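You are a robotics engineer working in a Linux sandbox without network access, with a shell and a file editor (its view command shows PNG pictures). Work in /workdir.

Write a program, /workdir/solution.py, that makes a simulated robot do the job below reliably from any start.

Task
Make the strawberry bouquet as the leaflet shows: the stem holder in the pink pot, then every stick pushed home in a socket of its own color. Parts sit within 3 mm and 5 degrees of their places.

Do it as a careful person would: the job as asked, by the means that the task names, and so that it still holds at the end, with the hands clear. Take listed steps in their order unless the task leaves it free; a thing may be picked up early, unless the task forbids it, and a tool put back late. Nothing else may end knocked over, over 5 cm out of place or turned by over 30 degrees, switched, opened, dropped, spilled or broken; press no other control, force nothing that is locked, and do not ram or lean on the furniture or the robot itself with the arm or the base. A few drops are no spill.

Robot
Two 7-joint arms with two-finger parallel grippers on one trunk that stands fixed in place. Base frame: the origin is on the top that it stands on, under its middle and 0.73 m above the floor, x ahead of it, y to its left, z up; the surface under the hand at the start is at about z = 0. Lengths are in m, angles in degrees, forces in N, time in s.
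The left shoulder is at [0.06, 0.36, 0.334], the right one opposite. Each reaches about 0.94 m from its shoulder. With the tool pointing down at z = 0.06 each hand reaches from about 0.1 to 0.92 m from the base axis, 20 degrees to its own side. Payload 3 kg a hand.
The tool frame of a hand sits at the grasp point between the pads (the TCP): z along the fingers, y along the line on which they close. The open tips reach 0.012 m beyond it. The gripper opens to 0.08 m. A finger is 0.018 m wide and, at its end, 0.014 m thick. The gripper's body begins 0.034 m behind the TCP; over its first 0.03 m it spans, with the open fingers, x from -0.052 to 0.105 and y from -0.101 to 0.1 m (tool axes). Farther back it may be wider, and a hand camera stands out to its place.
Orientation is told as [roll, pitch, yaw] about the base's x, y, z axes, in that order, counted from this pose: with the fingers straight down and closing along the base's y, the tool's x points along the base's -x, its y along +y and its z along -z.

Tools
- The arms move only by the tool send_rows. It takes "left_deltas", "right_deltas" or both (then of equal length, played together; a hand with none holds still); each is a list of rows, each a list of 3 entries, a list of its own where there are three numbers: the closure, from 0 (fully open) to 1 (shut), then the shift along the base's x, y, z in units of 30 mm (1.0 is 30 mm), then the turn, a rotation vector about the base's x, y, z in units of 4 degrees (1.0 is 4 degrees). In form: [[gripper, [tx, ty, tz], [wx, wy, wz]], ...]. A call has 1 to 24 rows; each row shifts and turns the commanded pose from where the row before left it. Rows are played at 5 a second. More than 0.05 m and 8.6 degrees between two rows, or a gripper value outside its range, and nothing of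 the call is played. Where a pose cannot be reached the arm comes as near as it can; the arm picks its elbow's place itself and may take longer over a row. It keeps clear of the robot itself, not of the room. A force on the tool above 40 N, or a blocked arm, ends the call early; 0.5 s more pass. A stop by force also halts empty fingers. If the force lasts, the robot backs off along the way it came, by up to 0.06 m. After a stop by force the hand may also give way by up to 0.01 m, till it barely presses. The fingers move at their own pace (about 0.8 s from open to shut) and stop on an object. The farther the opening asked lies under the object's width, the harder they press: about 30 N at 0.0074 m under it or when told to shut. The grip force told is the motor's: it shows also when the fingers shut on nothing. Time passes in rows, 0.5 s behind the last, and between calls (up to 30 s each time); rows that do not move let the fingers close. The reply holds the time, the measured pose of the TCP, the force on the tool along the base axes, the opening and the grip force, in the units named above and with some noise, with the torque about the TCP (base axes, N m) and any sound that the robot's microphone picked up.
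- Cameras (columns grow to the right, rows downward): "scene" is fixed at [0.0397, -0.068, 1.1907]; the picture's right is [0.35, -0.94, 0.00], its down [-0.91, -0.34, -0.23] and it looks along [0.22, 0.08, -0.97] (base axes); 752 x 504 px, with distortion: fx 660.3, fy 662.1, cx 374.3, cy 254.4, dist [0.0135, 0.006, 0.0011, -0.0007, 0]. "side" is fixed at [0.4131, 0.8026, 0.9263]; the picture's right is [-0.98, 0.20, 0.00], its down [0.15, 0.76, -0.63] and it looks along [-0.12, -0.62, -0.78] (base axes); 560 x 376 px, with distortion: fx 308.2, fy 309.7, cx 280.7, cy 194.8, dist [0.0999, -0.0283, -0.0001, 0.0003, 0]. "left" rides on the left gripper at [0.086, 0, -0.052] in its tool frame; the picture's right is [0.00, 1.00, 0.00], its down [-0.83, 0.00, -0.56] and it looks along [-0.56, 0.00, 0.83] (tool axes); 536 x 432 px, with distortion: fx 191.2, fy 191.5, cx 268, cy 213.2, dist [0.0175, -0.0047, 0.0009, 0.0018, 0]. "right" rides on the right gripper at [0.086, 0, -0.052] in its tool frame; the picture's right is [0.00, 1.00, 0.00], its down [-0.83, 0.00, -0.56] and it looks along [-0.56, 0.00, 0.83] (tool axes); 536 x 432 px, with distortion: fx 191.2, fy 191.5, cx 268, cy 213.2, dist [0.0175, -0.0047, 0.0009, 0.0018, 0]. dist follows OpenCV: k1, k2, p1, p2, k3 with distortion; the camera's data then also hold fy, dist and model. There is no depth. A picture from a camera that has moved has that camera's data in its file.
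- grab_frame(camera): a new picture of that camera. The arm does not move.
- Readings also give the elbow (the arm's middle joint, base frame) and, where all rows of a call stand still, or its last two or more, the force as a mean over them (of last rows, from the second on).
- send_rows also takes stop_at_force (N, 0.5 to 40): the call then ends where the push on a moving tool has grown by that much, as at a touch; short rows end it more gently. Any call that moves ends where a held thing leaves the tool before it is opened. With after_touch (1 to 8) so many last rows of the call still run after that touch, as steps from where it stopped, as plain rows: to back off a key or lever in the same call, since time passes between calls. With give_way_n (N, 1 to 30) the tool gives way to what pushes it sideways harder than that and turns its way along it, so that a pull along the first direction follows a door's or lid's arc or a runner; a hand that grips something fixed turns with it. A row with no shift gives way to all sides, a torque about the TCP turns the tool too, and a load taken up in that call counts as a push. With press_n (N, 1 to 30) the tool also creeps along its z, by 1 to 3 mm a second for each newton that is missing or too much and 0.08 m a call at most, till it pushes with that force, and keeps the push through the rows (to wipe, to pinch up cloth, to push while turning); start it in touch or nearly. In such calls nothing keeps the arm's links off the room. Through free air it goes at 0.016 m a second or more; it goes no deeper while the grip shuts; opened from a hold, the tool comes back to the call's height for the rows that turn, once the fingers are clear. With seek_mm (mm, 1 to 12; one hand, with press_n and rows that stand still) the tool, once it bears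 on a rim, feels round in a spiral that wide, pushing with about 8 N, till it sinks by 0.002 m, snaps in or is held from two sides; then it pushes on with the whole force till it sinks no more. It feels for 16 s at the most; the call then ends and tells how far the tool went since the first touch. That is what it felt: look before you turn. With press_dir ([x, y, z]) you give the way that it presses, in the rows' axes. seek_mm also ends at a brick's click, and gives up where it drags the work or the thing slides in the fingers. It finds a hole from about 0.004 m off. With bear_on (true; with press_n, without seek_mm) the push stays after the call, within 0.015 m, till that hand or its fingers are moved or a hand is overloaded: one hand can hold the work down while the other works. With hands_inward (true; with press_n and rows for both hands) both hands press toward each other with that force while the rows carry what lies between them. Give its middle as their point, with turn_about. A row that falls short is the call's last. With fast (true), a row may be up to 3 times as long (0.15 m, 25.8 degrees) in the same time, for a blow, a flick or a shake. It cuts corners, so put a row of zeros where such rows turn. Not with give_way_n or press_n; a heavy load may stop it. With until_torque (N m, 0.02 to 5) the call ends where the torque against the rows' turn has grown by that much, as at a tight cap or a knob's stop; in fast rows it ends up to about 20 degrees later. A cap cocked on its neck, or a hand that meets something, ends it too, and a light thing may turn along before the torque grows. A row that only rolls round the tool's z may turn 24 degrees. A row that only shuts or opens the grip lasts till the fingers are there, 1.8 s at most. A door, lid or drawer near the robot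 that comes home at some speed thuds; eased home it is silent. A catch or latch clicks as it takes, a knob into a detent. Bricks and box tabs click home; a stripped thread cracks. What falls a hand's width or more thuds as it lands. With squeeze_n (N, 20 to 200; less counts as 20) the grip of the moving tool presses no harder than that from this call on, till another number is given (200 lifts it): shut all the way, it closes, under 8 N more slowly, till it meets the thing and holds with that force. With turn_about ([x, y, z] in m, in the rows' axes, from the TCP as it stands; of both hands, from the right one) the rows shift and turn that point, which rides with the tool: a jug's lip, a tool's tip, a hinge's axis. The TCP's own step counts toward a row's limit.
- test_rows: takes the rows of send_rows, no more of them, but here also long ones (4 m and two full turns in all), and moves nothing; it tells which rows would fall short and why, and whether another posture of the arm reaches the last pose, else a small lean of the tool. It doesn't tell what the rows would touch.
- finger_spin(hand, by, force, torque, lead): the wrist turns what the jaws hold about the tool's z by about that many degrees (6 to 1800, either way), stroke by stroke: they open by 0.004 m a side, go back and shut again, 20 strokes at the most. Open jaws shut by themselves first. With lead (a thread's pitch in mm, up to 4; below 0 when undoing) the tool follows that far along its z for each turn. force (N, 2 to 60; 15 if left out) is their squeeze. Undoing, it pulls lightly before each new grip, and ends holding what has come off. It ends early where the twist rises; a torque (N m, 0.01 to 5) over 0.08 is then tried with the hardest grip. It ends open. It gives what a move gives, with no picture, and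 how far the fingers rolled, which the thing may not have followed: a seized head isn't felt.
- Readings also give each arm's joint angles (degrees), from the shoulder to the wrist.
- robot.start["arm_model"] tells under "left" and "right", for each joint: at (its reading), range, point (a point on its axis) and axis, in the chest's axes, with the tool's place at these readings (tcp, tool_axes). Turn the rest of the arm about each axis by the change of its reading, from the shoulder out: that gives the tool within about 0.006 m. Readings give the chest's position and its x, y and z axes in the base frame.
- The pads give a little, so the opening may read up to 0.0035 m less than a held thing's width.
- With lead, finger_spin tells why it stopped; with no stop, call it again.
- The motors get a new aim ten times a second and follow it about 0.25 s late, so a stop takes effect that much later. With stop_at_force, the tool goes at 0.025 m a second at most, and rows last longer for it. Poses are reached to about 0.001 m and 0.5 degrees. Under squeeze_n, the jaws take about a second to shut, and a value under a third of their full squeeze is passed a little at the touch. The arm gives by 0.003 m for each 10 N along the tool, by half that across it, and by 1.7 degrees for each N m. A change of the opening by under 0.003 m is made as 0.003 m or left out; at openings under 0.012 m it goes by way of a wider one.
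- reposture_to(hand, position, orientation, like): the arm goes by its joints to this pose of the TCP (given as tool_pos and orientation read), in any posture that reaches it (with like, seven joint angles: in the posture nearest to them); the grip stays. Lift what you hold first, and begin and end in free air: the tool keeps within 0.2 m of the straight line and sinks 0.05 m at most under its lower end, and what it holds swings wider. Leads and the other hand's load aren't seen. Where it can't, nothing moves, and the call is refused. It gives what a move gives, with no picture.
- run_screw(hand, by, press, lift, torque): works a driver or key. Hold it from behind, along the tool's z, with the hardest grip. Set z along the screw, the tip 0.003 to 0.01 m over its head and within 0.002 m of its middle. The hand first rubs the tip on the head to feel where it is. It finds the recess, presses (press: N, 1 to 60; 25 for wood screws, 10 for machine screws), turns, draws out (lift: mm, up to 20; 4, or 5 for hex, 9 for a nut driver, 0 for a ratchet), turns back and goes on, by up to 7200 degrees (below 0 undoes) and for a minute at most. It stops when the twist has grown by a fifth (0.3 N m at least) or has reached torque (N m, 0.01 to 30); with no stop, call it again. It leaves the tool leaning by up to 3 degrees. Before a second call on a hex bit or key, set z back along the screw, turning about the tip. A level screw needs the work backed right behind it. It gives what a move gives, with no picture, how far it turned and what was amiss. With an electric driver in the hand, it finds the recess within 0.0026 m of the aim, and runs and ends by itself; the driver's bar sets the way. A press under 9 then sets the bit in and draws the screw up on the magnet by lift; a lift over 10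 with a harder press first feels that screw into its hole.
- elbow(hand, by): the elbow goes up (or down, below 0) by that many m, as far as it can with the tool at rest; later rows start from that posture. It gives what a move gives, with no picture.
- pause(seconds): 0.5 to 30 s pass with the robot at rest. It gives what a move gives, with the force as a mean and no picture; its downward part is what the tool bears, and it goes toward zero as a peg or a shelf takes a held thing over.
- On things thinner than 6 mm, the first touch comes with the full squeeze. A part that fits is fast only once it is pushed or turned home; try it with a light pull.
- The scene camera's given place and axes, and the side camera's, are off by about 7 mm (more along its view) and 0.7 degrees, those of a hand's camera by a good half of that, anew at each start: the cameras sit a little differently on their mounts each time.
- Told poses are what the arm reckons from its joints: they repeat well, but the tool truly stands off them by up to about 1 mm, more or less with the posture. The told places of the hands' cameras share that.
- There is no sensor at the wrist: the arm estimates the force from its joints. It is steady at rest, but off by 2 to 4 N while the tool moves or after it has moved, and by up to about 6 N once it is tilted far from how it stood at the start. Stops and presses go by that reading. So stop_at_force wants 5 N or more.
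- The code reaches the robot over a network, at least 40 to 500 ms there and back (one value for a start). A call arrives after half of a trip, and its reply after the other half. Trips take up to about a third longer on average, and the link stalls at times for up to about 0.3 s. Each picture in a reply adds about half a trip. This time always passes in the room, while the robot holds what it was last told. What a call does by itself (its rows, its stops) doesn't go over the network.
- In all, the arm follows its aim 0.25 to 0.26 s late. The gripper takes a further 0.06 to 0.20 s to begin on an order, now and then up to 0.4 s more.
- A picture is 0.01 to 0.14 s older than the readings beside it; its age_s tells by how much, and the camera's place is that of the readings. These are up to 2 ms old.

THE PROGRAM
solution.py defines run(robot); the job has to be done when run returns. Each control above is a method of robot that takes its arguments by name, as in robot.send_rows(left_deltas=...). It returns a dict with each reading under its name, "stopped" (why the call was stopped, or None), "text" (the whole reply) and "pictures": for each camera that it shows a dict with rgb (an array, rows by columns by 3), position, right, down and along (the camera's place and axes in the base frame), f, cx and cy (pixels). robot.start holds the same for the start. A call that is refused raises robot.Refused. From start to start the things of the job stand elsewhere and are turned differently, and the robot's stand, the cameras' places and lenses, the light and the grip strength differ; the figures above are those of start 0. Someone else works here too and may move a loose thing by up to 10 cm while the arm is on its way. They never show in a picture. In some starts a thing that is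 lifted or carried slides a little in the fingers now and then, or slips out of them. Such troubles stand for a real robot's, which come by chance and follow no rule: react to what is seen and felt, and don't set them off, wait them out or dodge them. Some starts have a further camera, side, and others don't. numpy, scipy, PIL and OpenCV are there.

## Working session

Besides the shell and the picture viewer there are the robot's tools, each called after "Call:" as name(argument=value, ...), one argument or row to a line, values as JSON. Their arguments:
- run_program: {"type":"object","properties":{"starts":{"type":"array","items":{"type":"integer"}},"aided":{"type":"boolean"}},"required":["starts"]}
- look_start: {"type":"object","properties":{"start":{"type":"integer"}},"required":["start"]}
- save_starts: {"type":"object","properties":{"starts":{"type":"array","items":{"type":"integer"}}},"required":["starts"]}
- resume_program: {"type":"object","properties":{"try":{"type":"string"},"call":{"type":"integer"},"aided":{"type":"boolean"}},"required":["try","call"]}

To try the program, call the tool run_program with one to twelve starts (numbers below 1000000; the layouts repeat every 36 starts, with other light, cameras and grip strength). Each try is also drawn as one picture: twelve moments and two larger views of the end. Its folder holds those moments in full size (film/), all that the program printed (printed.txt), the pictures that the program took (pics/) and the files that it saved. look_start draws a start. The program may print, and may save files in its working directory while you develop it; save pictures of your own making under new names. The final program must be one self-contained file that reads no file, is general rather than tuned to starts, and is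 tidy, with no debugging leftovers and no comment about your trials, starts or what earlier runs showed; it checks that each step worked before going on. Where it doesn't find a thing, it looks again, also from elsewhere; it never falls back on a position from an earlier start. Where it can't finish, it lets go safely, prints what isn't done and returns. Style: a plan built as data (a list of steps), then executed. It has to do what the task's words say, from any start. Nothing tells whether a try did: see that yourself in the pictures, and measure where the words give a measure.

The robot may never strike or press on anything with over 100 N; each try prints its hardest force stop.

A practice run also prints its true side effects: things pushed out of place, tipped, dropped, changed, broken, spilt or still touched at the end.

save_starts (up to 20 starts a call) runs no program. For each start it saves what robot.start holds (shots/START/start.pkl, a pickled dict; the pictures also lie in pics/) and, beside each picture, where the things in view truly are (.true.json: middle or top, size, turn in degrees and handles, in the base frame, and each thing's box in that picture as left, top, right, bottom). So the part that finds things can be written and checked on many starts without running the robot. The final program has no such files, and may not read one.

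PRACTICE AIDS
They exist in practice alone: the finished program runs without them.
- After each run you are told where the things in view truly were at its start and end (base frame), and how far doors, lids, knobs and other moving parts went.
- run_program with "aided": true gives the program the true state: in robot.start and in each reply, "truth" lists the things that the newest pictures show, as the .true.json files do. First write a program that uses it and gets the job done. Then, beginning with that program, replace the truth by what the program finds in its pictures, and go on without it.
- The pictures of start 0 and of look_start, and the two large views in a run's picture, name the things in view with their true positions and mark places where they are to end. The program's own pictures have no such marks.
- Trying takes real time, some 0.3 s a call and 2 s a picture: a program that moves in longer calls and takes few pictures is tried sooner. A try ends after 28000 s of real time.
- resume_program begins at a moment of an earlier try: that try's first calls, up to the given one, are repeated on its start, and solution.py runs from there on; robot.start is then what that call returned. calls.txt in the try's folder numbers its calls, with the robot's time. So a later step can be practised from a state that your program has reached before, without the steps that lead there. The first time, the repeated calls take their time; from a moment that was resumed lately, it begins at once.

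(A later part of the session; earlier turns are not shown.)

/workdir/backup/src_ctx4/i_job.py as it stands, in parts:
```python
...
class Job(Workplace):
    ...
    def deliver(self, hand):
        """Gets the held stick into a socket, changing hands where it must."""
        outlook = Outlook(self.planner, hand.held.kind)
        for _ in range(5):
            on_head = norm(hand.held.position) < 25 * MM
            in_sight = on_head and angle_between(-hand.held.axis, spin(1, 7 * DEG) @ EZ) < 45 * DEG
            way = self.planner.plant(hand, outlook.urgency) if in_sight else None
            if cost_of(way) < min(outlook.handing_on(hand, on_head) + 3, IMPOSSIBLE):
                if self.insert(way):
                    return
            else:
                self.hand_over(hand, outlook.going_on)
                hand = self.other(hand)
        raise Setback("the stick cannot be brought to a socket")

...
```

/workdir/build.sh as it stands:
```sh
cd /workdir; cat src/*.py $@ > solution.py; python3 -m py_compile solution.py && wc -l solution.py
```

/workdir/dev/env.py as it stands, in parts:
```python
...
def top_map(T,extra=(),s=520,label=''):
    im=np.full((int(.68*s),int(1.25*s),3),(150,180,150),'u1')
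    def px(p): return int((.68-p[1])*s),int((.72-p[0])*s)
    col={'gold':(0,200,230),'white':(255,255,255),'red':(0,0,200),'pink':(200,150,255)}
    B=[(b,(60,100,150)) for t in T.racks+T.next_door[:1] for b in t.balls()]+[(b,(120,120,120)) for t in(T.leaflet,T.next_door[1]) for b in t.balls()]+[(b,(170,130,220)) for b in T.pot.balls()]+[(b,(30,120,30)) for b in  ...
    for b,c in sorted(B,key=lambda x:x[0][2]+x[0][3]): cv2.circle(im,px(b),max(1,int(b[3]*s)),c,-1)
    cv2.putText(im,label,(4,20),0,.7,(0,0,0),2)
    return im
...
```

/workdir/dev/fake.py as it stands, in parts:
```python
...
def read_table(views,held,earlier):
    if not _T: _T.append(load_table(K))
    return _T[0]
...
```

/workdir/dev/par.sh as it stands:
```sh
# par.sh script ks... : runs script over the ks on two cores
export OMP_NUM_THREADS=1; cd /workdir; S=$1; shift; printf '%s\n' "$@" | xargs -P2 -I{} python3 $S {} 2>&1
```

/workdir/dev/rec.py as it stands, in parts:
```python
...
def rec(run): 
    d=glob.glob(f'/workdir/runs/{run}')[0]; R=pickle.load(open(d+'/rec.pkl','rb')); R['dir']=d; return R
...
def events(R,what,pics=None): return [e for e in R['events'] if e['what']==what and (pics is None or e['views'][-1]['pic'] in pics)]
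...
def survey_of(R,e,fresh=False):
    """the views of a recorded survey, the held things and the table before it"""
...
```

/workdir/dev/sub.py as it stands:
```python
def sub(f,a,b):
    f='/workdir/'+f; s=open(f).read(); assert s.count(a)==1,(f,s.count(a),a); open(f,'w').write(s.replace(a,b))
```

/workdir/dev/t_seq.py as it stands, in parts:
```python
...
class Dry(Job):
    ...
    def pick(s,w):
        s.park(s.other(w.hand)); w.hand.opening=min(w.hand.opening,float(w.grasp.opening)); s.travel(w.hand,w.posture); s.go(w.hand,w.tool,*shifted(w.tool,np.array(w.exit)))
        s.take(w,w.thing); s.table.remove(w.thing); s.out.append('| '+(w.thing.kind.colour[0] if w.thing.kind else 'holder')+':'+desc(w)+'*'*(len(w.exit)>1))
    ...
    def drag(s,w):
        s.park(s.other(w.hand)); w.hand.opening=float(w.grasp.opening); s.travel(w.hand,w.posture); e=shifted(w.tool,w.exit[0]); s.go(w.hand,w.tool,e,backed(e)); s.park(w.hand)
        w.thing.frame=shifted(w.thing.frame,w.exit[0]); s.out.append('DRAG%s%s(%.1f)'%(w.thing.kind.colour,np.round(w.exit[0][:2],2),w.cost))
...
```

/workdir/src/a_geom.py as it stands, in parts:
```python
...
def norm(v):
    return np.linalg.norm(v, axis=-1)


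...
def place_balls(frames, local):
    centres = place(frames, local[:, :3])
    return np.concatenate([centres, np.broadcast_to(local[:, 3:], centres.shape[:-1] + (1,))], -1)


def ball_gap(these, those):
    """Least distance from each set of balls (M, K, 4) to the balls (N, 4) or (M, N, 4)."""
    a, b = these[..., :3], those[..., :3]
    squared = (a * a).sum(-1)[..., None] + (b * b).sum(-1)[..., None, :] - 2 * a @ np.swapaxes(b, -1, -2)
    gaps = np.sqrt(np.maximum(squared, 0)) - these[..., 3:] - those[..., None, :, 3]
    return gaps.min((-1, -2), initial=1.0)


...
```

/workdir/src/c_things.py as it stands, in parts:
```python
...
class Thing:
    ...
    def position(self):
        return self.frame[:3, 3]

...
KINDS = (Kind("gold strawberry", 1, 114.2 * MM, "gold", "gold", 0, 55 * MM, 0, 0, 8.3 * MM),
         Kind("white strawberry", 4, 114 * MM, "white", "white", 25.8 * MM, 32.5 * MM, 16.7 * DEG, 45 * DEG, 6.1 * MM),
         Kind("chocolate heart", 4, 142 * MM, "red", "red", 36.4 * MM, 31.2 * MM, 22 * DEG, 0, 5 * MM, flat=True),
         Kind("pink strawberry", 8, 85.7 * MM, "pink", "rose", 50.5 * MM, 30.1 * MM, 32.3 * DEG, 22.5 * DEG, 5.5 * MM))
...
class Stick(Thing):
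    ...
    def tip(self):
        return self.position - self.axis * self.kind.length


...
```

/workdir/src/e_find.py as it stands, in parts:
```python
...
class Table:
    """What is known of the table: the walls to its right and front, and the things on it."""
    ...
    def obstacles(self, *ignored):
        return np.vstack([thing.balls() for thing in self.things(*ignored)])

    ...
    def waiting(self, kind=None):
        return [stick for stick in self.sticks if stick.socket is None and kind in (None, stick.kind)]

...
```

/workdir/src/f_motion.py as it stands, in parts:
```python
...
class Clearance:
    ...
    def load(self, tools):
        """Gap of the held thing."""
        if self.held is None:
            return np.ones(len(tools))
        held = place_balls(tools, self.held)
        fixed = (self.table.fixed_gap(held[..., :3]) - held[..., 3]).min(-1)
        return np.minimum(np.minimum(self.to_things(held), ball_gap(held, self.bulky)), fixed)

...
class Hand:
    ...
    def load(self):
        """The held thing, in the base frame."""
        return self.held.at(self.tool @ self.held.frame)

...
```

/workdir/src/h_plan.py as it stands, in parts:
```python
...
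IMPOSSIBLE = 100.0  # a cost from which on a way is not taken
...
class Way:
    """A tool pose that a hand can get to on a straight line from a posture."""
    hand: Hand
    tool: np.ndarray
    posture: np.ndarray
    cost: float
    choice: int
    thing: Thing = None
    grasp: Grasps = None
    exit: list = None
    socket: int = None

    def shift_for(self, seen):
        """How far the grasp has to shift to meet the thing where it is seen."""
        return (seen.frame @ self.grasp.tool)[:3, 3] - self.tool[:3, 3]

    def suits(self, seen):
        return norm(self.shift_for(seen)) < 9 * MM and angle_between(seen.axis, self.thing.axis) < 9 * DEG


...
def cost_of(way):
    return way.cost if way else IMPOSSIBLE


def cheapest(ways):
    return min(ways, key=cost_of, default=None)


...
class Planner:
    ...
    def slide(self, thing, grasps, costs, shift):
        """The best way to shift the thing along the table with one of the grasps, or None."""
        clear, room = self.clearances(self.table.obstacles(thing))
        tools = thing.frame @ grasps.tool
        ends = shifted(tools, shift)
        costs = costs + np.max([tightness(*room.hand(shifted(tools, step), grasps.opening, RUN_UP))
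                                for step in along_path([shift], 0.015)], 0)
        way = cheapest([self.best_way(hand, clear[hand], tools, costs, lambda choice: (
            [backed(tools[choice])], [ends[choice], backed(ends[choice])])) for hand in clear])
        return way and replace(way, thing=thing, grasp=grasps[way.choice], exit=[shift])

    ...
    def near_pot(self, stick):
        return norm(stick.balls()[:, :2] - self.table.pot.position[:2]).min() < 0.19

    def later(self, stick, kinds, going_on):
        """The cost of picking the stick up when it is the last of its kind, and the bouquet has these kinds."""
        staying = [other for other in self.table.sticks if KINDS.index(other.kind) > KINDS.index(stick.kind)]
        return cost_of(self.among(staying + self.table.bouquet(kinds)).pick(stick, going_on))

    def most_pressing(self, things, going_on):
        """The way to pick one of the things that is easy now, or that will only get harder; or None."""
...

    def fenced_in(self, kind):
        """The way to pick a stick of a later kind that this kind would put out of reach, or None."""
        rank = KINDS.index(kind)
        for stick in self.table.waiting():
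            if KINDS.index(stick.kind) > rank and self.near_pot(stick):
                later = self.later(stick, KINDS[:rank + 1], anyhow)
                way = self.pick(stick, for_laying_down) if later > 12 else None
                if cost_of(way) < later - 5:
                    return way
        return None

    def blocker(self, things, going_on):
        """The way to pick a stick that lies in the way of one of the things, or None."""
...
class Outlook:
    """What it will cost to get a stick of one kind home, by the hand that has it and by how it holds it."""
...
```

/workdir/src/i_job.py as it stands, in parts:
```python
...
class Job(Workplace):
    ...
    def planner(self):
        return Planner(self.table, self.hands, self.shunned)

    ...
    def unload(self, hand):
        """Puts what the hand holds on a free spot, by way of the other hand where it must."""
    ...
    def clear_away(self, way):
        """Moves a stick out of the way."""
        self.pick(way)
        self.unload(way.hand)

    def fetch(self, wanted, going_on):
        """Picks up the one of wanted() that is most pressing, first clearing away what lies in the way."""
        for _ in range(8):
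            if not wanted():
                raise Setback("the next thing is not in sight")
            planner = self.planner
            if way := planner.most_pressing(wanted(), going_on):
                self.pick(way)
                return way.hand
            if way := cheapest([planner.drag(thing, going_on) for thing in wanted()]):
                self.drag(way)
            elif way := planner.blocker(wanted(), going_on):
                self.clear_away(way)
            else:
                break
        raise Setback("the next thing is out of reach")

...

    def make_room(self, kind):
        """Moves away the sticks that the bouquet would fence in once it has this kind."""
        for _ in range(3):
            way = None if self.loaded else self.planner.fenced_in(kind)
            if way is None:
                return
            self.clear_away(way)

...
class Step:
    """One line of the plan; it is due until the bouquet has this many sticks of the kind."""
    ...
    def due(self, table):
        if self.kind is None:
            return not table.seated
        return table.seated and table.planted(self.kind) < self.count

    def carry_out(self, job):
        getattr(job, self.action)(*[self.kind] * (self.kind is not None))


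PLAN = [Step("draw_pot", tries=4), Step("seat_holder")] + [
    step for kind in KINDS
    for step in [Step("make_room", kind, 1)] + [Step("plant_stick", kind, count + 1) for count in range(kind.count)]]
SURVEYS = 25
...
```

```bash
cd /workdir && cat > /tmp/a.py <<'E'
exec(open('/workdir/dev/t_seq.py').read().split("if __name__")[0])
j=Dry(28)
for step in PLAN:
    try:
        if step.due(j.table):
            if step.kind is KINDS[3] and step.action=='plant_stick':
                o=Outlook(j.planner,step.kind); print([(tuple(s.position[:2].round(2).tolist()),round(float(cost_of(j.planner.pick(s,o.going_on))),1),round(float(j.planner.later(s,KINDS,o.going_on)),1) if j.planner.near_pot(s) else '') for s in j.table.waiting()])
            step.carry_out(j)
    except Setback as e: print(e)
for s in j.table.waiting(): print(s.position.round(3),s.tip.round(3))
cv2.imwrite('v/a.png',top_map(j.table,s=900))
E
python3 /tmp/a.py
```

```text
[((0.27, 0.05), 1.4, 0.7), ((0.27, 0.17), 0.8, ''), ((0.33, 0.17), 0.8, ''), ((0.33, 0.11), 1.0, ''), ((0.35, 0.0), 100.0, 100.0), ((0.15, 0.22), 4.7, ''), ((0.51, 0.44), 4.9, ''), ((0.3, 0.13), 5.5, 3.9)]
[((0.27, 0.05), 1.2, 0.9), ((0.33, 0.17), 0.6, ''), ((0.33, 0.11), 0.6, ''), ((0.35, 0.0), 100.0, 100.0), ((0.15, 0.22), 3.9, ''), ((0.51, 0.44), 4.2, ''), ((0.3, 0.13), 5.4, 3.6)]
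[((0.27, 0.05), 1.2, 1.0), ((0.33, 0.17), 0.5, ''), ((0.35, 0.0), 100.0, 100.0), ((0.15, 0.22), 4.1, ''), ((0.51, 0.44), 3.6, ''), ((0.3, 0.13), 4.3, 3.8)]
[((0.27, 0.05), 1.1, 0.9), ((0.35, 0.0), 100.0, 100.0), ((0.15, 0.22), 4.2, ''), ((0.51, 0.44), 3.4, ''), ((0.3, 0.13), 3.7, 3.9)]
[((0.35, 0.0), 100.0, 100.0), ((0.15, 0.22), 4.0, ''), ((0.51, 0.44), 2.8, ''), ((0.3, 0.13), 3.6, 3.6)]
[((0.35, 0.0), 100.0, 100.0), ((0.15, 0.22), 4.0, ''), ((0.3, 0.13), 3.6, 3.7)]
[((0.35, 0.0), 100.0, 100.0), ((0.15, 0.22), 4.0, '')]
[((0.35, 0.0), 100.0, 100.0)]
the next thing is out of reach
[0.346 0.002 0.017] [0.263 0.003 0.037]
```

View /workdir/v/a.png

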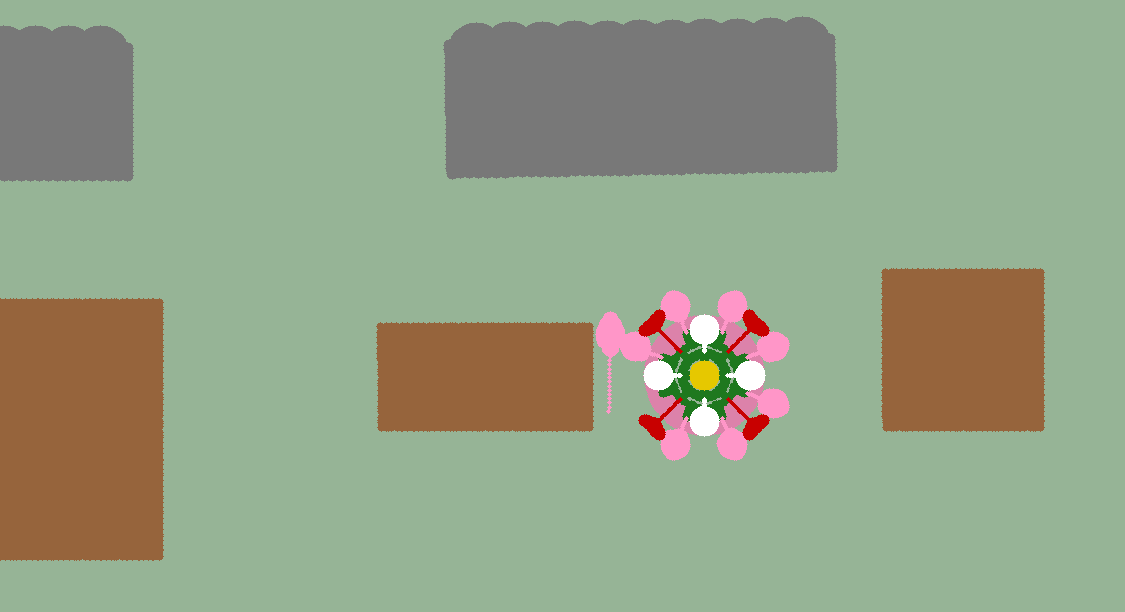

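```bash
cd /workdir && cat > /tmp/a.py <<'E'
exec(open('/workdir/dev/t_seq.py').read().split("if __name__")[0])
j=Dry(28); s=min(j.table.sticks,key=lambda s:norm(s.position-[.346,0,0]))
def rep(n):
    P=j.planner; t=time.time(); d=P.drag(s,anyhow); b=P.blocker([s],anyhow)
    print(n,'pick',cost_of(P.pick(s,anyhow)),cost_of(P.pick(s,for_laying_down)),'drag',d and (d.cost,d.exit),'blocker',b and b.thing.position.round(2),'%.0fs'%(time.time()-t))
rep('start')
for step in PLAN[:12]:
    if step.due(j.table): step.carry_out(j)
    if step.action!='make_room' and step.count in (0,1,4): rep(step.action+str(step.count))
E
python3 /tmp/a.py
```

```text
start pick 16.06808679082149 15.825321543596388 drag (np.float64(5.551331547776169), [array([-0.029, -0.028,  0.   ])]) blocker None 7s
draw_pot0 pick 100.0 100.0 drag (np.float64(6.0170156580914185), [array([-0.037, -0.015,  0.   ])]) blocker None 6s
seat_holder0 pick 100.0 100.0 drag (np.float64(3.370640467499329), [array([ 0.04 , -0.001,  0.   ])]) blocker None 11s
plant_stick1 pick 100.0 100.0 drag (np.float64(3.554250559776359), [array([ 0.04 , -0.001,  0.   ])]) blocker None 15s
plant_stick1 pick 100.0 100.0 drag (np.float64(3.597914554109453), [array([ 0.04 , -0.001,  0.   ])]) blocker None 10s
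plant_stick4 pick 100.0 100.0 drag (np.float64(4.732470502909379), [array([ 0.04 , -0.001,  0.   ])]) blocker None 16s
plant_stick1 pick 100.0 100.0 drag (np.float64(4.95510586101752), [array([ 0.04 , -0.001,  0.   ])]) blocker None 26s
```

```bash
cd /workdir && python3 - <<'E'
exec(open('dev/sub.py').read())
sub('src/h_plan.py','''    socket: int = None

''','''    socket: int = None
    drags: bool = False  # the thing stays on the table

''')
sub('src/h_plan.py','exit=[shift])','exit=[shift], drags=True)')
sub('src/h_plan.py','''    def fenced_in(self, kind):
        """The way to pick a stick of a later kind that this kind would put out of reach, or None."""
''','''    def toward(self, things, going_on):
        """The next move toward having one of the things in hand: to pick it, to drag it or to pick another; or None."""
        return (self.most_pressing(things, going_on) or cheapest([self.drag(thing, going_on) for thing in things])
                or self.blocker(things, going_on))

    def fenced_in(self, kind):
        """The way to move a stick of a later kind that this kind would put out of reach, or None."""
''')
sub('src/h_plan.py','''                way = self.pick(stick, for_laying_down) if later > 12 else None
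''','''                way = self.pick(stick, for_laying_down) if later > 12 else None
                if way is None and later == IMPOSSIBLE:
                    way = self.toward([stick], anyhow)
''')
sub('src/i_job.py','''        self.pick(way)
        self.unload(way.hand)
''','''        if way.drags:
            self.drag(way)
        else:
            self.pick(way)
            self.unload(way.hand)
''')
sub('src/i_job.py','''            planner = self.planner
            if way := planner.most_pressing(wanted(), going_on):
                self.pick(way)
                return way.hand
            if way := cheapest([planner.drag(thing, going_on) for thing in wanted()]):
                self.drag(way)
            elif way := planner.blocker(wanted(), going_on):
                self.clear_away(way)
            else:
                break
''','''            way = self.planner.toward(wanted(), going_on)
            if way is None:
                break
            if way.thing in wanted() and not way.drags:
                self.pick(way)
                return way.hand
            self.clear_away(way)
''')
sub('src/i_job.py','''        for _ in range(3):
            way = None if self.loaded else self.planner.fenced_in(kind)''','''        for _ in range(5):
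            way = None if self.loaded else self.planner.fenced_in(kind)''')
sub('src/i_job.py','Step("make_room", kind, 1)]','Step("make_room", kind, 1, tries=5)]')
E
bash build.sh dev/hook.py; ls dev; (timeout 500 python3 dev/t_seq.py 28; cat /tmp/seq28.txt) 
```

```text
2636 solution.py
aim.py
all_find.sh
calls.py
cl.py
col.py
col2.py
drift.py
env.py
ex4.py
ex5.py
fake.py
fake0.py
h_drag.py
heads.py
hold.py
holds.py
hook.py
maps.py
mount.py
only_pot.py
p.py
par.sh
rec.py
refus.py
refused.py
rolls.py
savetab.py
sb.py
shapecal.py
show.py
sub.py
survey0.py
survey1.py
t_arm.py
t_ev.py
t_final.py
t_find.py
t_hold.py
t_pick.py
t_plant.py
t_plant2.py
t_pot.py
t_self.py
t_seq.py
t_sock.py
t_sock2.py
t_sock3.py
t_surv.py
t_walls.py
why.py
28 80s shift [30. 30.] handovers 10 lays 0 drags 1 noroute 0 nofollow 0 worst [8.1, 8.3, 9.8] []
| holder:lH0(0.1) | g:rS129(9.8)* ~4 >lH50(0.7) 0(0.1) DRAGpink[ 0.04 -0.  ](3.5) | w:lH20(0.7) 1(0.1) | w:rH-30(1.0) 3(0.1) | w:lH40(1.1) 2(0.1) | w:lS97(5.8)* >rH30(1.5) 4(0.7) | r:lS-93(7.8) >rS110(7.2) >lH20(1.4) 5(0.0) | r:rH10(0.6) 8(0.0) | r:rS88(6.7) >lH30(1.3) 6(0.1) | r:rS92(8.1) >lH-30(1.7) 7(0.0) | p:rH-30(0.8) 9(0.1)_ ~4 | p:lH0(0.6) 16(0.0) | p:rH-10(0.5) 15(-0.0) | p:rH-30(1.1) 10(0.0) | p:lH40(2.8) 13(0.7) | p:rS90(3.6) >lH-10(0.8) 12(0.1) | p:rS110(4.0) >lH0(1.2) 11(0.5) | p:rH-79(8.3)* >lS110(5.1) >rH30(1.1) 14(0.2)
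```

```bash
cd /workdir && cat src/d_view.py
```

```text
# ---------------------------------------------------------------------------- pictures

# Colours as log-chroma (rose, blue) relative to the table's green, and their spreads.
COLOURS = {"table": (0, 0, 0.035, 0.07), "leaf": (-0.30, -0.35, 0.12, 0.14), "white": (0.18, 0.07, 0.04, 0.06),
           "gold": (0.15, -0.50, 0.055, 0.25), "wood": (0.30, -0.22, 0.04, 0.11), "pink": (0.42, 0.16, 0.07, 0.06),
           "rose": (0.74, 0.28, 0.14, 0.08), "red": (1.25, 0.03, 0.30, 0.14)}
SHADE = {name: index for index, name in enumerate(COLOURS)}
PALETTE = np.array(list(COLOURS.values()), np.float32)
ROSES = np.arange(-0.27, 0.05, 0.01)  # where a camera may show the table's green


def colour_shares(tones):
    """From (..., rose, blue, log brightness), the likelihood of each of the colours."""
    grain = (1.5 * np.exp(-tones[..., 2:])) ** 2
    misfit = sum((tones[..., i:i + 1] - PALETTE[:, i]) ** 2 / (PALETTE[:, i + 2] ** 2 + grain) for i in (0, 1))
    likely = 1 / (1 + misfit / 6) ** 4
    return likely / (likely.sum(-1, keepdims=True) + 0.01)


def sample(image, pixels):
    """The image between its pixels; zero outside."""
    flat = np.clip(pixels.reshape(-1, 2), -9, 9999).astype(np.float32)
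    rows = np.resize(flat, (len(flat) // 1024 + 1, 1024, 2)) if len(flat) else np.zeros((1, 1, 2), np.float32)
    values = cv2.remap(image, rows, None, cv2.INTER_LINEAR).reshape((-1,) + image.shape[2:])
    return values[:len(flat)].reshape(pixels.shape[:-1] + image.shape[2:])


def ridge(middle, one_side, other_side, shaded=False):
    """How much a spot looks like a pale thin line between its two neighbours; a shaded line may be the darker."""
    one, two = middle - one_side, middle - other_side
    peak = np.where(one * two > 0, np.sign(one) * np.minimum(np.abs(one), np.abs(two)), 0)
    to_white = PALETTE[SHADE["white"], :2] - (one_side + other_side)[..., :2] / 2
    paler = (peak[..., :2] * to_white).sum(-1) / (norm(to_white) + 0.05)
    return np.maximum(np.maximum(peak[..., 2], (-0.5 if shaded else 0.3) * peak[..., 2]) + 3 * paler, 0)


class Camera(Thing):
    """Its frame is the correction to its told place; it also remembers how it shows the table's green."""

    def __init__(self):
        super().__init__(pose(), leeway([3, 3, 6], 0.4))
        self.green, self.counts = np.array([-0.13, -0.14], np.float32), np.zeros(len(ROSES) - 1)

    def balance(self, tones):
        """Counts the tones from the table's colour: the greenest of those that this camera has often shown."""
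        some = tones[::4, ::4].reshape(-1, 3)
        some = some[some[:, 2] > 3.8, :2]
        self.counts += np.histogram(some[:, 0], ROSES)[0]
        rose = ROSES[1 + np.argmax(ndimage.gaussian_filter1d(self.counts, 1) * np.exp(-ROSES[1:] / 0.05))]
        for _ in range(3):
            near = some[(np.abs(some - [rose, self.green[1]]) < [0.06, 0.16]).all(1)]
            self.green = ((near.sum(0) + 300 * self.green) / (len(near) + 300)).astype(np.float32)
        tones[..., :2] -= self.green


def camera_frame(picture):
    axes = np.array([picture[key] for key in ("right", "down", "along")]).T
    return pose(picture["position"], Rotation.from_matrix(axes).as_matrix())


class View:
    """A picture, freed of distortion, and where it was taken from."""

    def __init__(self, picture, camera):
        self.camera, self.wobble = camera, Thing(pose(), leeway(0.6, 0.08))
        self.told = camera_frame(picture)
        self.bodies = np.zeros((0, 4))  # balls of the robot and of its load at that moment
        self.shaded = False  # whether shafts may lie in a shadow that misses the ground behind them
        self.focus = np.array([picture["f"], picture.get("fy", picture["f"])])
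        self.centre = np.array([picture["cx"], picture["cy"]])
        self.lens = np.array([[self.focus[0], 0, self.centre[0]], [0, self.focus[1], self.centre[1]], [0, 0, 1]])
        rgb = np.asarray(picture["rgb"], np.float32)
        maps = cv2.initUndistortRectifyMap(self.lens, np.array(picture.get("dist", np.zeros(5)), float), None,
                                           self.lens, rgb.shape[1::-1], cv2.CV_32FC1)
        rgb = cv2.GaussianBlur(cv2.remap(rgb, *maps, cv2.INTER_CUBIC), (0, 0), 0.7)
        red, green, blue = np.moveaxis(np.log(np.maximum(rgb, 0) + 4), -1, 0)
        self.tones = np.dstack([red - green + (blue - green) / 3, blue - green, (red + green + blue) / 3])
        camera.balance(self.tones)
        self.open = cv2.erode(cv2.remap(np.ones(rgb.shape[:2], np.float32), *maps, cv2.INTER_NEAREST),
                              np.ones((5, 5)), borderValue=0)

    @property
    def frame(self):
        return self.told @ self.camera.frame @ self.wobble.frame

    @cached_property
    def shares(self):
        return colour_shares(self.tones)

    @cached_property
    def ridges(self):
        def moved(step):
            return cv2.warpAffine(self.tones, np.column_stack([np.eye(2), step]), self.open.shape[::-1])
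        steps = [width * heading(angle)[:2] for width in (3, 6) for angle in np.arange(4) * np.pi / 4]
        strength = np.max([ridge(self.tones, moved(step), moved(-step)) for step in steps], 0)
        return cv2.GaussianBlur(cv2.dilate(np.minimum(strength / 0.25, 1).astype(np.float32), np.ones((2, 2))), (0, 0), 1)

    def project(self, points):
        """Pixels and depths of points; those behind the camera land far outside the picture."""
        frame = self.frame
        local = (points - frame[:3, 3]) @ frame[:3, :3]
        depth = np.maximum(local[..., 2], 1e-4)
        return local[..., :2] / depth[..., None] * self.focus + self.centre, depth

    def paint(self, mask, points, grow=0):
        """Clears the mask where the convex body spanned by the points is seen."""
        pixels, depth = self.project(points)
        if (depth > 0.01).sum() > 2:
            hull = cv2.convexHull(np.round(pixels[depth > 0.01]).astype(np.int32))
            cv2.fillConvexPoly(mask, hull, 0)
            if grow:
                cv2.polylines(mask, [hull], True, 0, 2 * grow)

    def paint_balls(self, mask, some, grow=0.0):
        octagon = rings([(1, 0)], 8)
        for ball in some[self.project(some[:, :3])[1] > some[:, 3] + 0.01]:
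            self.paint(mask, ball[:3] + octagon @ axes_from(ball[:3] - self.frame[:3, 3]).T * (ball[3] + grow) * 1.08)

    def hide_gripper(self, tool, opening):
        for points in both_fingers(FINGER_CORNERS, opening).reshape(-1, 8, 3):
            self.paint(self.open, place(tool, points), 4)
        self.open[int(self.project(place(tool, np.array([[21, 0, -34]]) * MM))[0][0, 1]) - 8:] = 0

    def relative_to(self, frame):
        """The same picture, with its place told in another frame."""
        twin = copy.copy(self)
        twin.told = invert(frame) @ self.told
        return twin

    def clear_for(self, thing, others):
        """The same picture, less the parts where other balls come before the thing."""
        twin, own = copy.copy(self), thing.balls()
        (pixels, depth), (own_pixels, own_depth) = self.project(others[:, :3]), self.project(own[:, :3])
        apart = (norm(pixels[:, None] - own_pixels) / self.focus[0] - (others[:, 3] / depth)[:, None] - own[:, 3] / own_depth)
        before = ((apart < 0.04) & (depth[:, None] < own_depth)).any(1)
        twin.open = self.open.copy()
        twin.paint_balls(twin.open, others[before], 0.5 * MM)
        return twin


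def fuse(views, points, look, masks=None, doubt=0.3):
    """The mean of look(view, pixels) over the views that show the points; near views count more."""
    total, count = 0, doubt
    for view, mask in zip(views, masks or [view.open for view in views]):
        pixels, _ = view.project(points)
        weight = sample(mask, pixels) / (1 + (norm(points - view.frame[:3, 3]) / 0.45) ** 4)
        values = look(view, pixels)
        weight = weight.reshape(weight.shape + (1,) * (values.ndim - weight.ndim))
        total, count = total + weight * values, count + weight
    return total / count


# ---------------------------------------------------------------------------- fitting things to pictures

def outline(view, thing, solid, spacing=4.0):
    """Points on the solid's outline, in the thing's frame, and the outward normals in the picture."""
    pixels, depth = view.project(place(thing.frame, solid.points))
    if depth.min() < 0.02 or (pixels.min(0) > view.open.shape[::-1]).any() or (pixels.max(0) < 0).any():
        return np.zeros((0, 3)), np.zeros((0, 2))
    hull = cv2.convexHull(pixels.astype(np.float32), returnPoints=False)[:, 0]
    after = np.roll(hull, -1)
    sides = pixels[after] - pixels[hull]
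    ends = np.cumsum(norm(sides))
    count = int(np.clip(ends[-1] / spacing, 8, 80))
    along = (np.arange(count) + 0.5) * ends[-1] / count
    side = np.searchsorted(ends, along)
    share = (1 - (ends[side] - along) / norm(sides)[side])[:, None]
    share = share / depth[after[side], None] / (share / depth[after[side], None] + (1 - share) / depth[hull[side], None])
    points = solid.points[hull[side]] * (1 - share) + solid.points[after[side]] * share
    return points, unit(sides[side])[:, ::-1] * [1, -1]


def best_offsets(strength, steps, reach):
    """Where each row of responses peaks, and how much it is to be trusted."""
    peak = np.argmax(strength * np.exp(-0.5 * (steps / reach) ** 2), 1)
    near = np.abs(steps - steps[peak, None]) < 2.1
    top = (strength * near).max(1, keepdims=True)
    weights = np.maximum(strength - 0.4 * top, 0) * near + 1e-9
    return (weights * steps).sum(1) / weights.sum(1), top[:, 0] ** 2 / (top[:, 0] ** 2 + 0.1 ** 2)


def find_edges(view, pixels, normals, shades, reach):
    """Looks along the normals for the place where the colour ends."""
    steps = np.arange(-int(1.5 * reach) - 4, int(1.5 * reach) + 5.0)
    spots = pixels[:, None] + normals[:, None] * steps[:, None]
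    tones = sample(view.tones, spots)
    inside = np.take_along_axis(colour_shares(tones), shades[:, None, None], 2)[..., 0]
    change = norm((tones[:, 4:-2] - tones[:, 2:-4]) * [2.5, 1.5, 0.7])
    ends = np.maximum(inside[:, :-6] + inside[:, 1:-5] - inside[:, 5:-1] - inside[:, 6:], 0) / 2
    shown = sample(view.open, spots)
    return best_offsets(change * ends * shown[:, :-6] * shown[:, 6:], steps[3:-3], reach)


def shaft_strength(view, spots, sideways):
    tones = sample(view.tones, np.array([spots, spots + sideways, spots - sideways]))
    return ridge(*tones, view.shaded) * sample(view.open, spots)


@dataclass
class Sightings:
    """Points of a thing, and how far off along their normals a picture shows them."""
    points: np.ndarray
    normals: np.ndarray
    offsets: np.ndarray
    trust: np.ndarray
    weight: float = 1.0
    swell: float = 1e-3  # how far all the offsets may be off together


def sight_outlines(view, thing, reach):
    outlines = [outline(view, thing, solid) for solid in thing.solids]
    points, normals = (np.vstack(part) for part in zip(*outlines))
    shades = np.repeat([SHADE[solid.colour] for solid in thing.solids], [len(part) for part, _ in outlines])
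    pixels, _ = view.project(place(thing.frame, points))
    per_mm = MM * view.focus[0] / norm(thing.position - view.frame[:3, 3])
    return Sightings(points, normals, *find_edges(view, pixels, normals, shades, reach),
                     min(1, per_mm ** -2), 0.2 + 0.3 * per_mm)


def sight_shaft(view, stick, reach):
    """Sightings of the shaft's middle line and, where it ends before green, of its tip."""
    points, eye = np.outer(-span(*stick.shaft, 4 * MM), EZ), (invert(stick.frame) @ view.frame)[:3, 3]
    pixels, depth = view.project(place(stick.frame, points))
    length = norm(pixels[-1] - pixels[0])
    if depth.min() < 0.02 or length < 10:
        return []
    along = (pixels[-1] - pixels[0]) / length
    normal = along[::-1] * [1, -1]
    sideways = (1.2 * SHAFT_RADIUS * view.focus[0] / depth + 2)[:, None, None] * normal
    steps = np.arange(-int(1.5 * reach) - 1, int(1.5 * reach) + 1.1, 0.5)
    offsets, trust = best_offsets(shaft_strength(view, pixels[:, None] + normal * steps[:, None], sideways), steps, reach)
    bare = np.nonzero((eye[2] < 0) | (norm(across(eye, unit(points[:-1] - eye))) > 18 * MM))[0]  # not behind the head
    found = [Sightings(points[bare], np.tile(normal, (len(bare), 1)), offsets[bare], trust[bare],
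                       min(3, 1.5 * length / len(points)))]
    if not stick.standing:
        steps = np.arange(-int(3 * reach) - 5, int(3 * reach) + 6.0)
        spots = pixels[-1] + along * steps[:, None] + normal * np.median(offsets[-5:-1])
        line = shaft_strength(view, spots, sideways[-1])
        drop = np.maximum(line[2:-4] - line[4:-2], 0) * np.maximum(1 - 2 * line[6:] / (line[:-6] + 1e-6), 0)
        around = np.array([spots[6:], spots[3:-3] + sideways[-1], spots[3:-3] - sideways[-1]])
        drop *= (colour_shares(sample(view.tones, around))[..., :2].sum(-1) * sample(view.open, around)).min(0)
        found.append(Sightings(points[-1:], along[None], *best_offsets(1.5 * drop[None], steps[3:-3], 2 * reach), 5))
    return found


def sight(view, thing, reach):
    return [sight_outlines(view, thing, reach)] + (sight_shaft(view, thing, reach) if thing.shaft else [])


def support(thing, views, unseen=0.0):
    """The shares of its outline, and of its shaft, that the pictures bear out; unseen where they show too little."""
    found, expected = np.full(2, 4.0 * unseen), np.full(2, 4.0)
    for view in views:
        for part, seen in enumerate(sight(view, thing, 2)[:2]):
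            shown = sample(view.open, view.project(place(thing.frame, seen.points))[0]).sum()
            hidden = 0.5 * unseen * (len(seen.points) - shown)
            expected[part] += shown + hidden
            found[part] += seen.trust @ np.exp(-(seen.offsets / (1.2 + seen.swell, 0.8)[part]) ** 2) + unseen * hidden
    return found / expected


def coloured(stick, view):
    """The share of its head that shows in its colour; a half where the picture shows too little."""
    pixels, _ = view.project(place(stick.frame, stick.core))
    shown, tones = sample(view.open, pixels), sample(view.tones, pixels)
    if stick.kind.colour != "white":  # glare has no colour
        shown = shown * (tones[:, 2] < 5.4)
    if not stick.kind.flat:  # seen from its shaft's side, a berry hides behind its leaves
        shown = shown * np.clip(1.6 + 2.4 * unit(view.frame[:3, 3] - stick.position) @ stick.axis, 0, 1) ** 3
    return (colour_shares(tones)[:, SHADE[stick.kind.colour]] @ shown + 1) / (shown.sum() + 2)


def evidence(thing, view):
    """From 0 to 1, how well the picture bears out the thing's pose, as far as it shows the place."""
    outline_share, shaft_share = support(thing, [view], unseen=0.5)
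    if not thing.kind:
        return outline_share
    return (2 * outline_share + shaft_share) / 3 * min(1, 2 * coloured(thing, view)) * min(1, shaft_share / 0.2) ** 2


def shows_tip(view, stick):
    return any(tip.trust[0] > 0.4 and abs(tip.offsets[0]) < 1 for tip in sight_shaft(view, stick, 2)[1:])


def nearest_views(views, point, count=9):
    return sorted(views, key=lambda view: norm(view.frame[:3, 3] - point))[:count]


def slopes_of(view, thing, seen):
    """How the sighted points move along their normals with a twist of the thing and of the camera."""
    in_camera = invert(view.frame) @ thing.frame
    local = place(in_camera, seen.points)
    pull = seen.normals * view.focus / local[:, 2:]
    pull = np.column_stack([pull, -(pull * local[:, :2]).sum(1) / local[:, 2]])
    own, lens = pull @ (in_camera @ thing.hinge)[:3, :3], -np.hstack([pull, np.cross(local, pull)])
    levers = place(invert(thing.hinge), seen.points)
    return {thing: np.hstack([own, np.cross(levers, own)]), view.camera: lens, view.wobble: lens}


def fit(things, views, reaches=(5, 3, 2, 1.5), loose=None, freedom=1.0):
    """Moves the loose ones among things, cameras and wobbles until the outlines match the pictures."""
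    loose = list(things) if loose is None else loose
    first = [item.frame for item in loose]
    block = {item: np.arange(6) + 6 * i for i, item in enumerate(loose)}
    stiffness = np.concatenate([item.leeway * freedom for item in loose]) ** -2.0
    twists = np.zeros(len(stiffness))
    for reach in reaches:
        terms = []
        for view, thing in itertools.product(views, things):
            for seen in sight(view, thing, reach):
                if seen.trust.sum() > 0.1:
                    slopes = {item: slope for item, slope in slopes_of(view, thing, seen).items() if item in block}
                    terms.append((np.concatenate([block[item] for item in slopes]), np.hstack(list(slopes.values())),
                                  seen.offsets, seen.trust * seen.weight, seen.swell))
        step = np.zeros(len(twists))
        for scale in (reach, reach / 2, reach / 3):
            matrix, vector = np.diag(stiffness), -stiffness * twists
            for columns, slope, offsets, trust, swell in terms:
                weight = trust / (1 + ((offsets - slope @ step[columns]) / max(scale, 0.6)) ** 2)
                weighted = (slope - weight @ slope / (weight.sum() + swell ** -2)).T * weight
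                matrix[np.ix_(columns, columns)] += weighted @ slope
                vector[columns] += weighted @ offsets
            step = np.linalg.solve(matrix, vector)
        twists += step
        for item, frame in zip(loose, first):
            item.frame = twisted(frame @ item.hinge, twists[block[item]]) @ invert(item.hinge)
```

```bash
cd /workdir && cat > dev/t_first.py <<'E'
# first surveys of recorded runs against the layout's truth: wrong loose sticks
exec(open('/workdir/dev/rec.py').read())
import json
if os.environ.get('X'): exec(open(os.environ['X']).read())
run=sys.argv[1]; R=rec(run); k=int(run.split('start')[1])%36
tr={}
for f in glob.glob(f'/workdir/shots/{k}/pics/*.true.json'):
    t=json.load(open(f))
    for x in (t if isinstance(t,list) else t['things']): tr[(x['name'],tuple(np.round(x['centre'],2)))]=x
out=[]
for n,e in enumerate(events(R,'survey')[:1+(run=='032_start110')]):
    V,held=survey_of(R,e,True); T=read_table(V,held,Table(*e['walls']))
    for s in T.sticks:
        if s.standing: continue
        c=[x for x in tr.values() if x['name'].startswith(s.kind.name)]
        err=min([norm(s.tip+s.axis*x['size'][2]/2-x['centre']) for x in c]+[1])
        fixed=T.obstacles(T.leaflet,*T.sticks,*T.next_door); st=place_balls(s.frame,s.stem); g=ball_gap(st[None],fixed)[0]
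        if (err>.006 and not s.kind.flat) or g<-.004: out.append('%s%s err %.0f gap %.1f'%(s.kind.colour,s.position.round(2),err*1e3,g*1e3))
    out.append('n%d'%len(T.sticks))
print(run,*out,sep=' | ')
E
time bash dev/par.sh dev/t_first.py $(ls runs | grep "^03[0-3]") | sort
```

```text
030_start63 | n17
030_start66 | n17
030_start67 | n17
030_start94 | n17
031_start108 | n17
031_start110 | n17
031_start113 | n17
031_start68 | n17
031_start69 | n17
031_start70 | n17
031_start71 | n17
031_start97 | n17
032_start110 | n17 | n17
032_start28 | n17
032_start8 | n17
032_start9 | n17
033_start23 | n17
real	1m42.846s
user	3m14.801s
sys	0m4.530s
```

```bash
cd /workdir && ls && wc -l src/*.py solution.py && cat build.sh
```

```text
__pycache__
backup
base_ex.py
build.sh
data
dev
ex1.py
ex2.py
ex3.py
ex_common.py
fit1.py
fit2.py
kin.py
lib0.py
mont.py
pics
rect.py
runs
shots
solution.py
src
start0
v
   157 src/a_geom.py
   172 src/b_arm.py
   186 src/c_things.py
   328 src/d_view.py
   265 src/e_find.py
   227 src/f_motion.py
   193 src/g_work.py
   544 src/h_plan.py
   433 src/i_job.py
  2636 solution.py
  5141 total
cd /workdir; cat src/*.py $@ > solution.py; python3 -m py_compile solution.py && wc -l solution.py
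```

```bash
cd /workdir && cp -r src backup/src_ctx11 && bash build.sh dev/hook.py && timeout 500 bash dev/par.sh dev/fake.py 28 9 2>&1 | tail -30
```

```text
2636 solution.py

t 494 cpu 71 calls 640 pics 146

t 542 cpu 96 calls 704 pics 162
```

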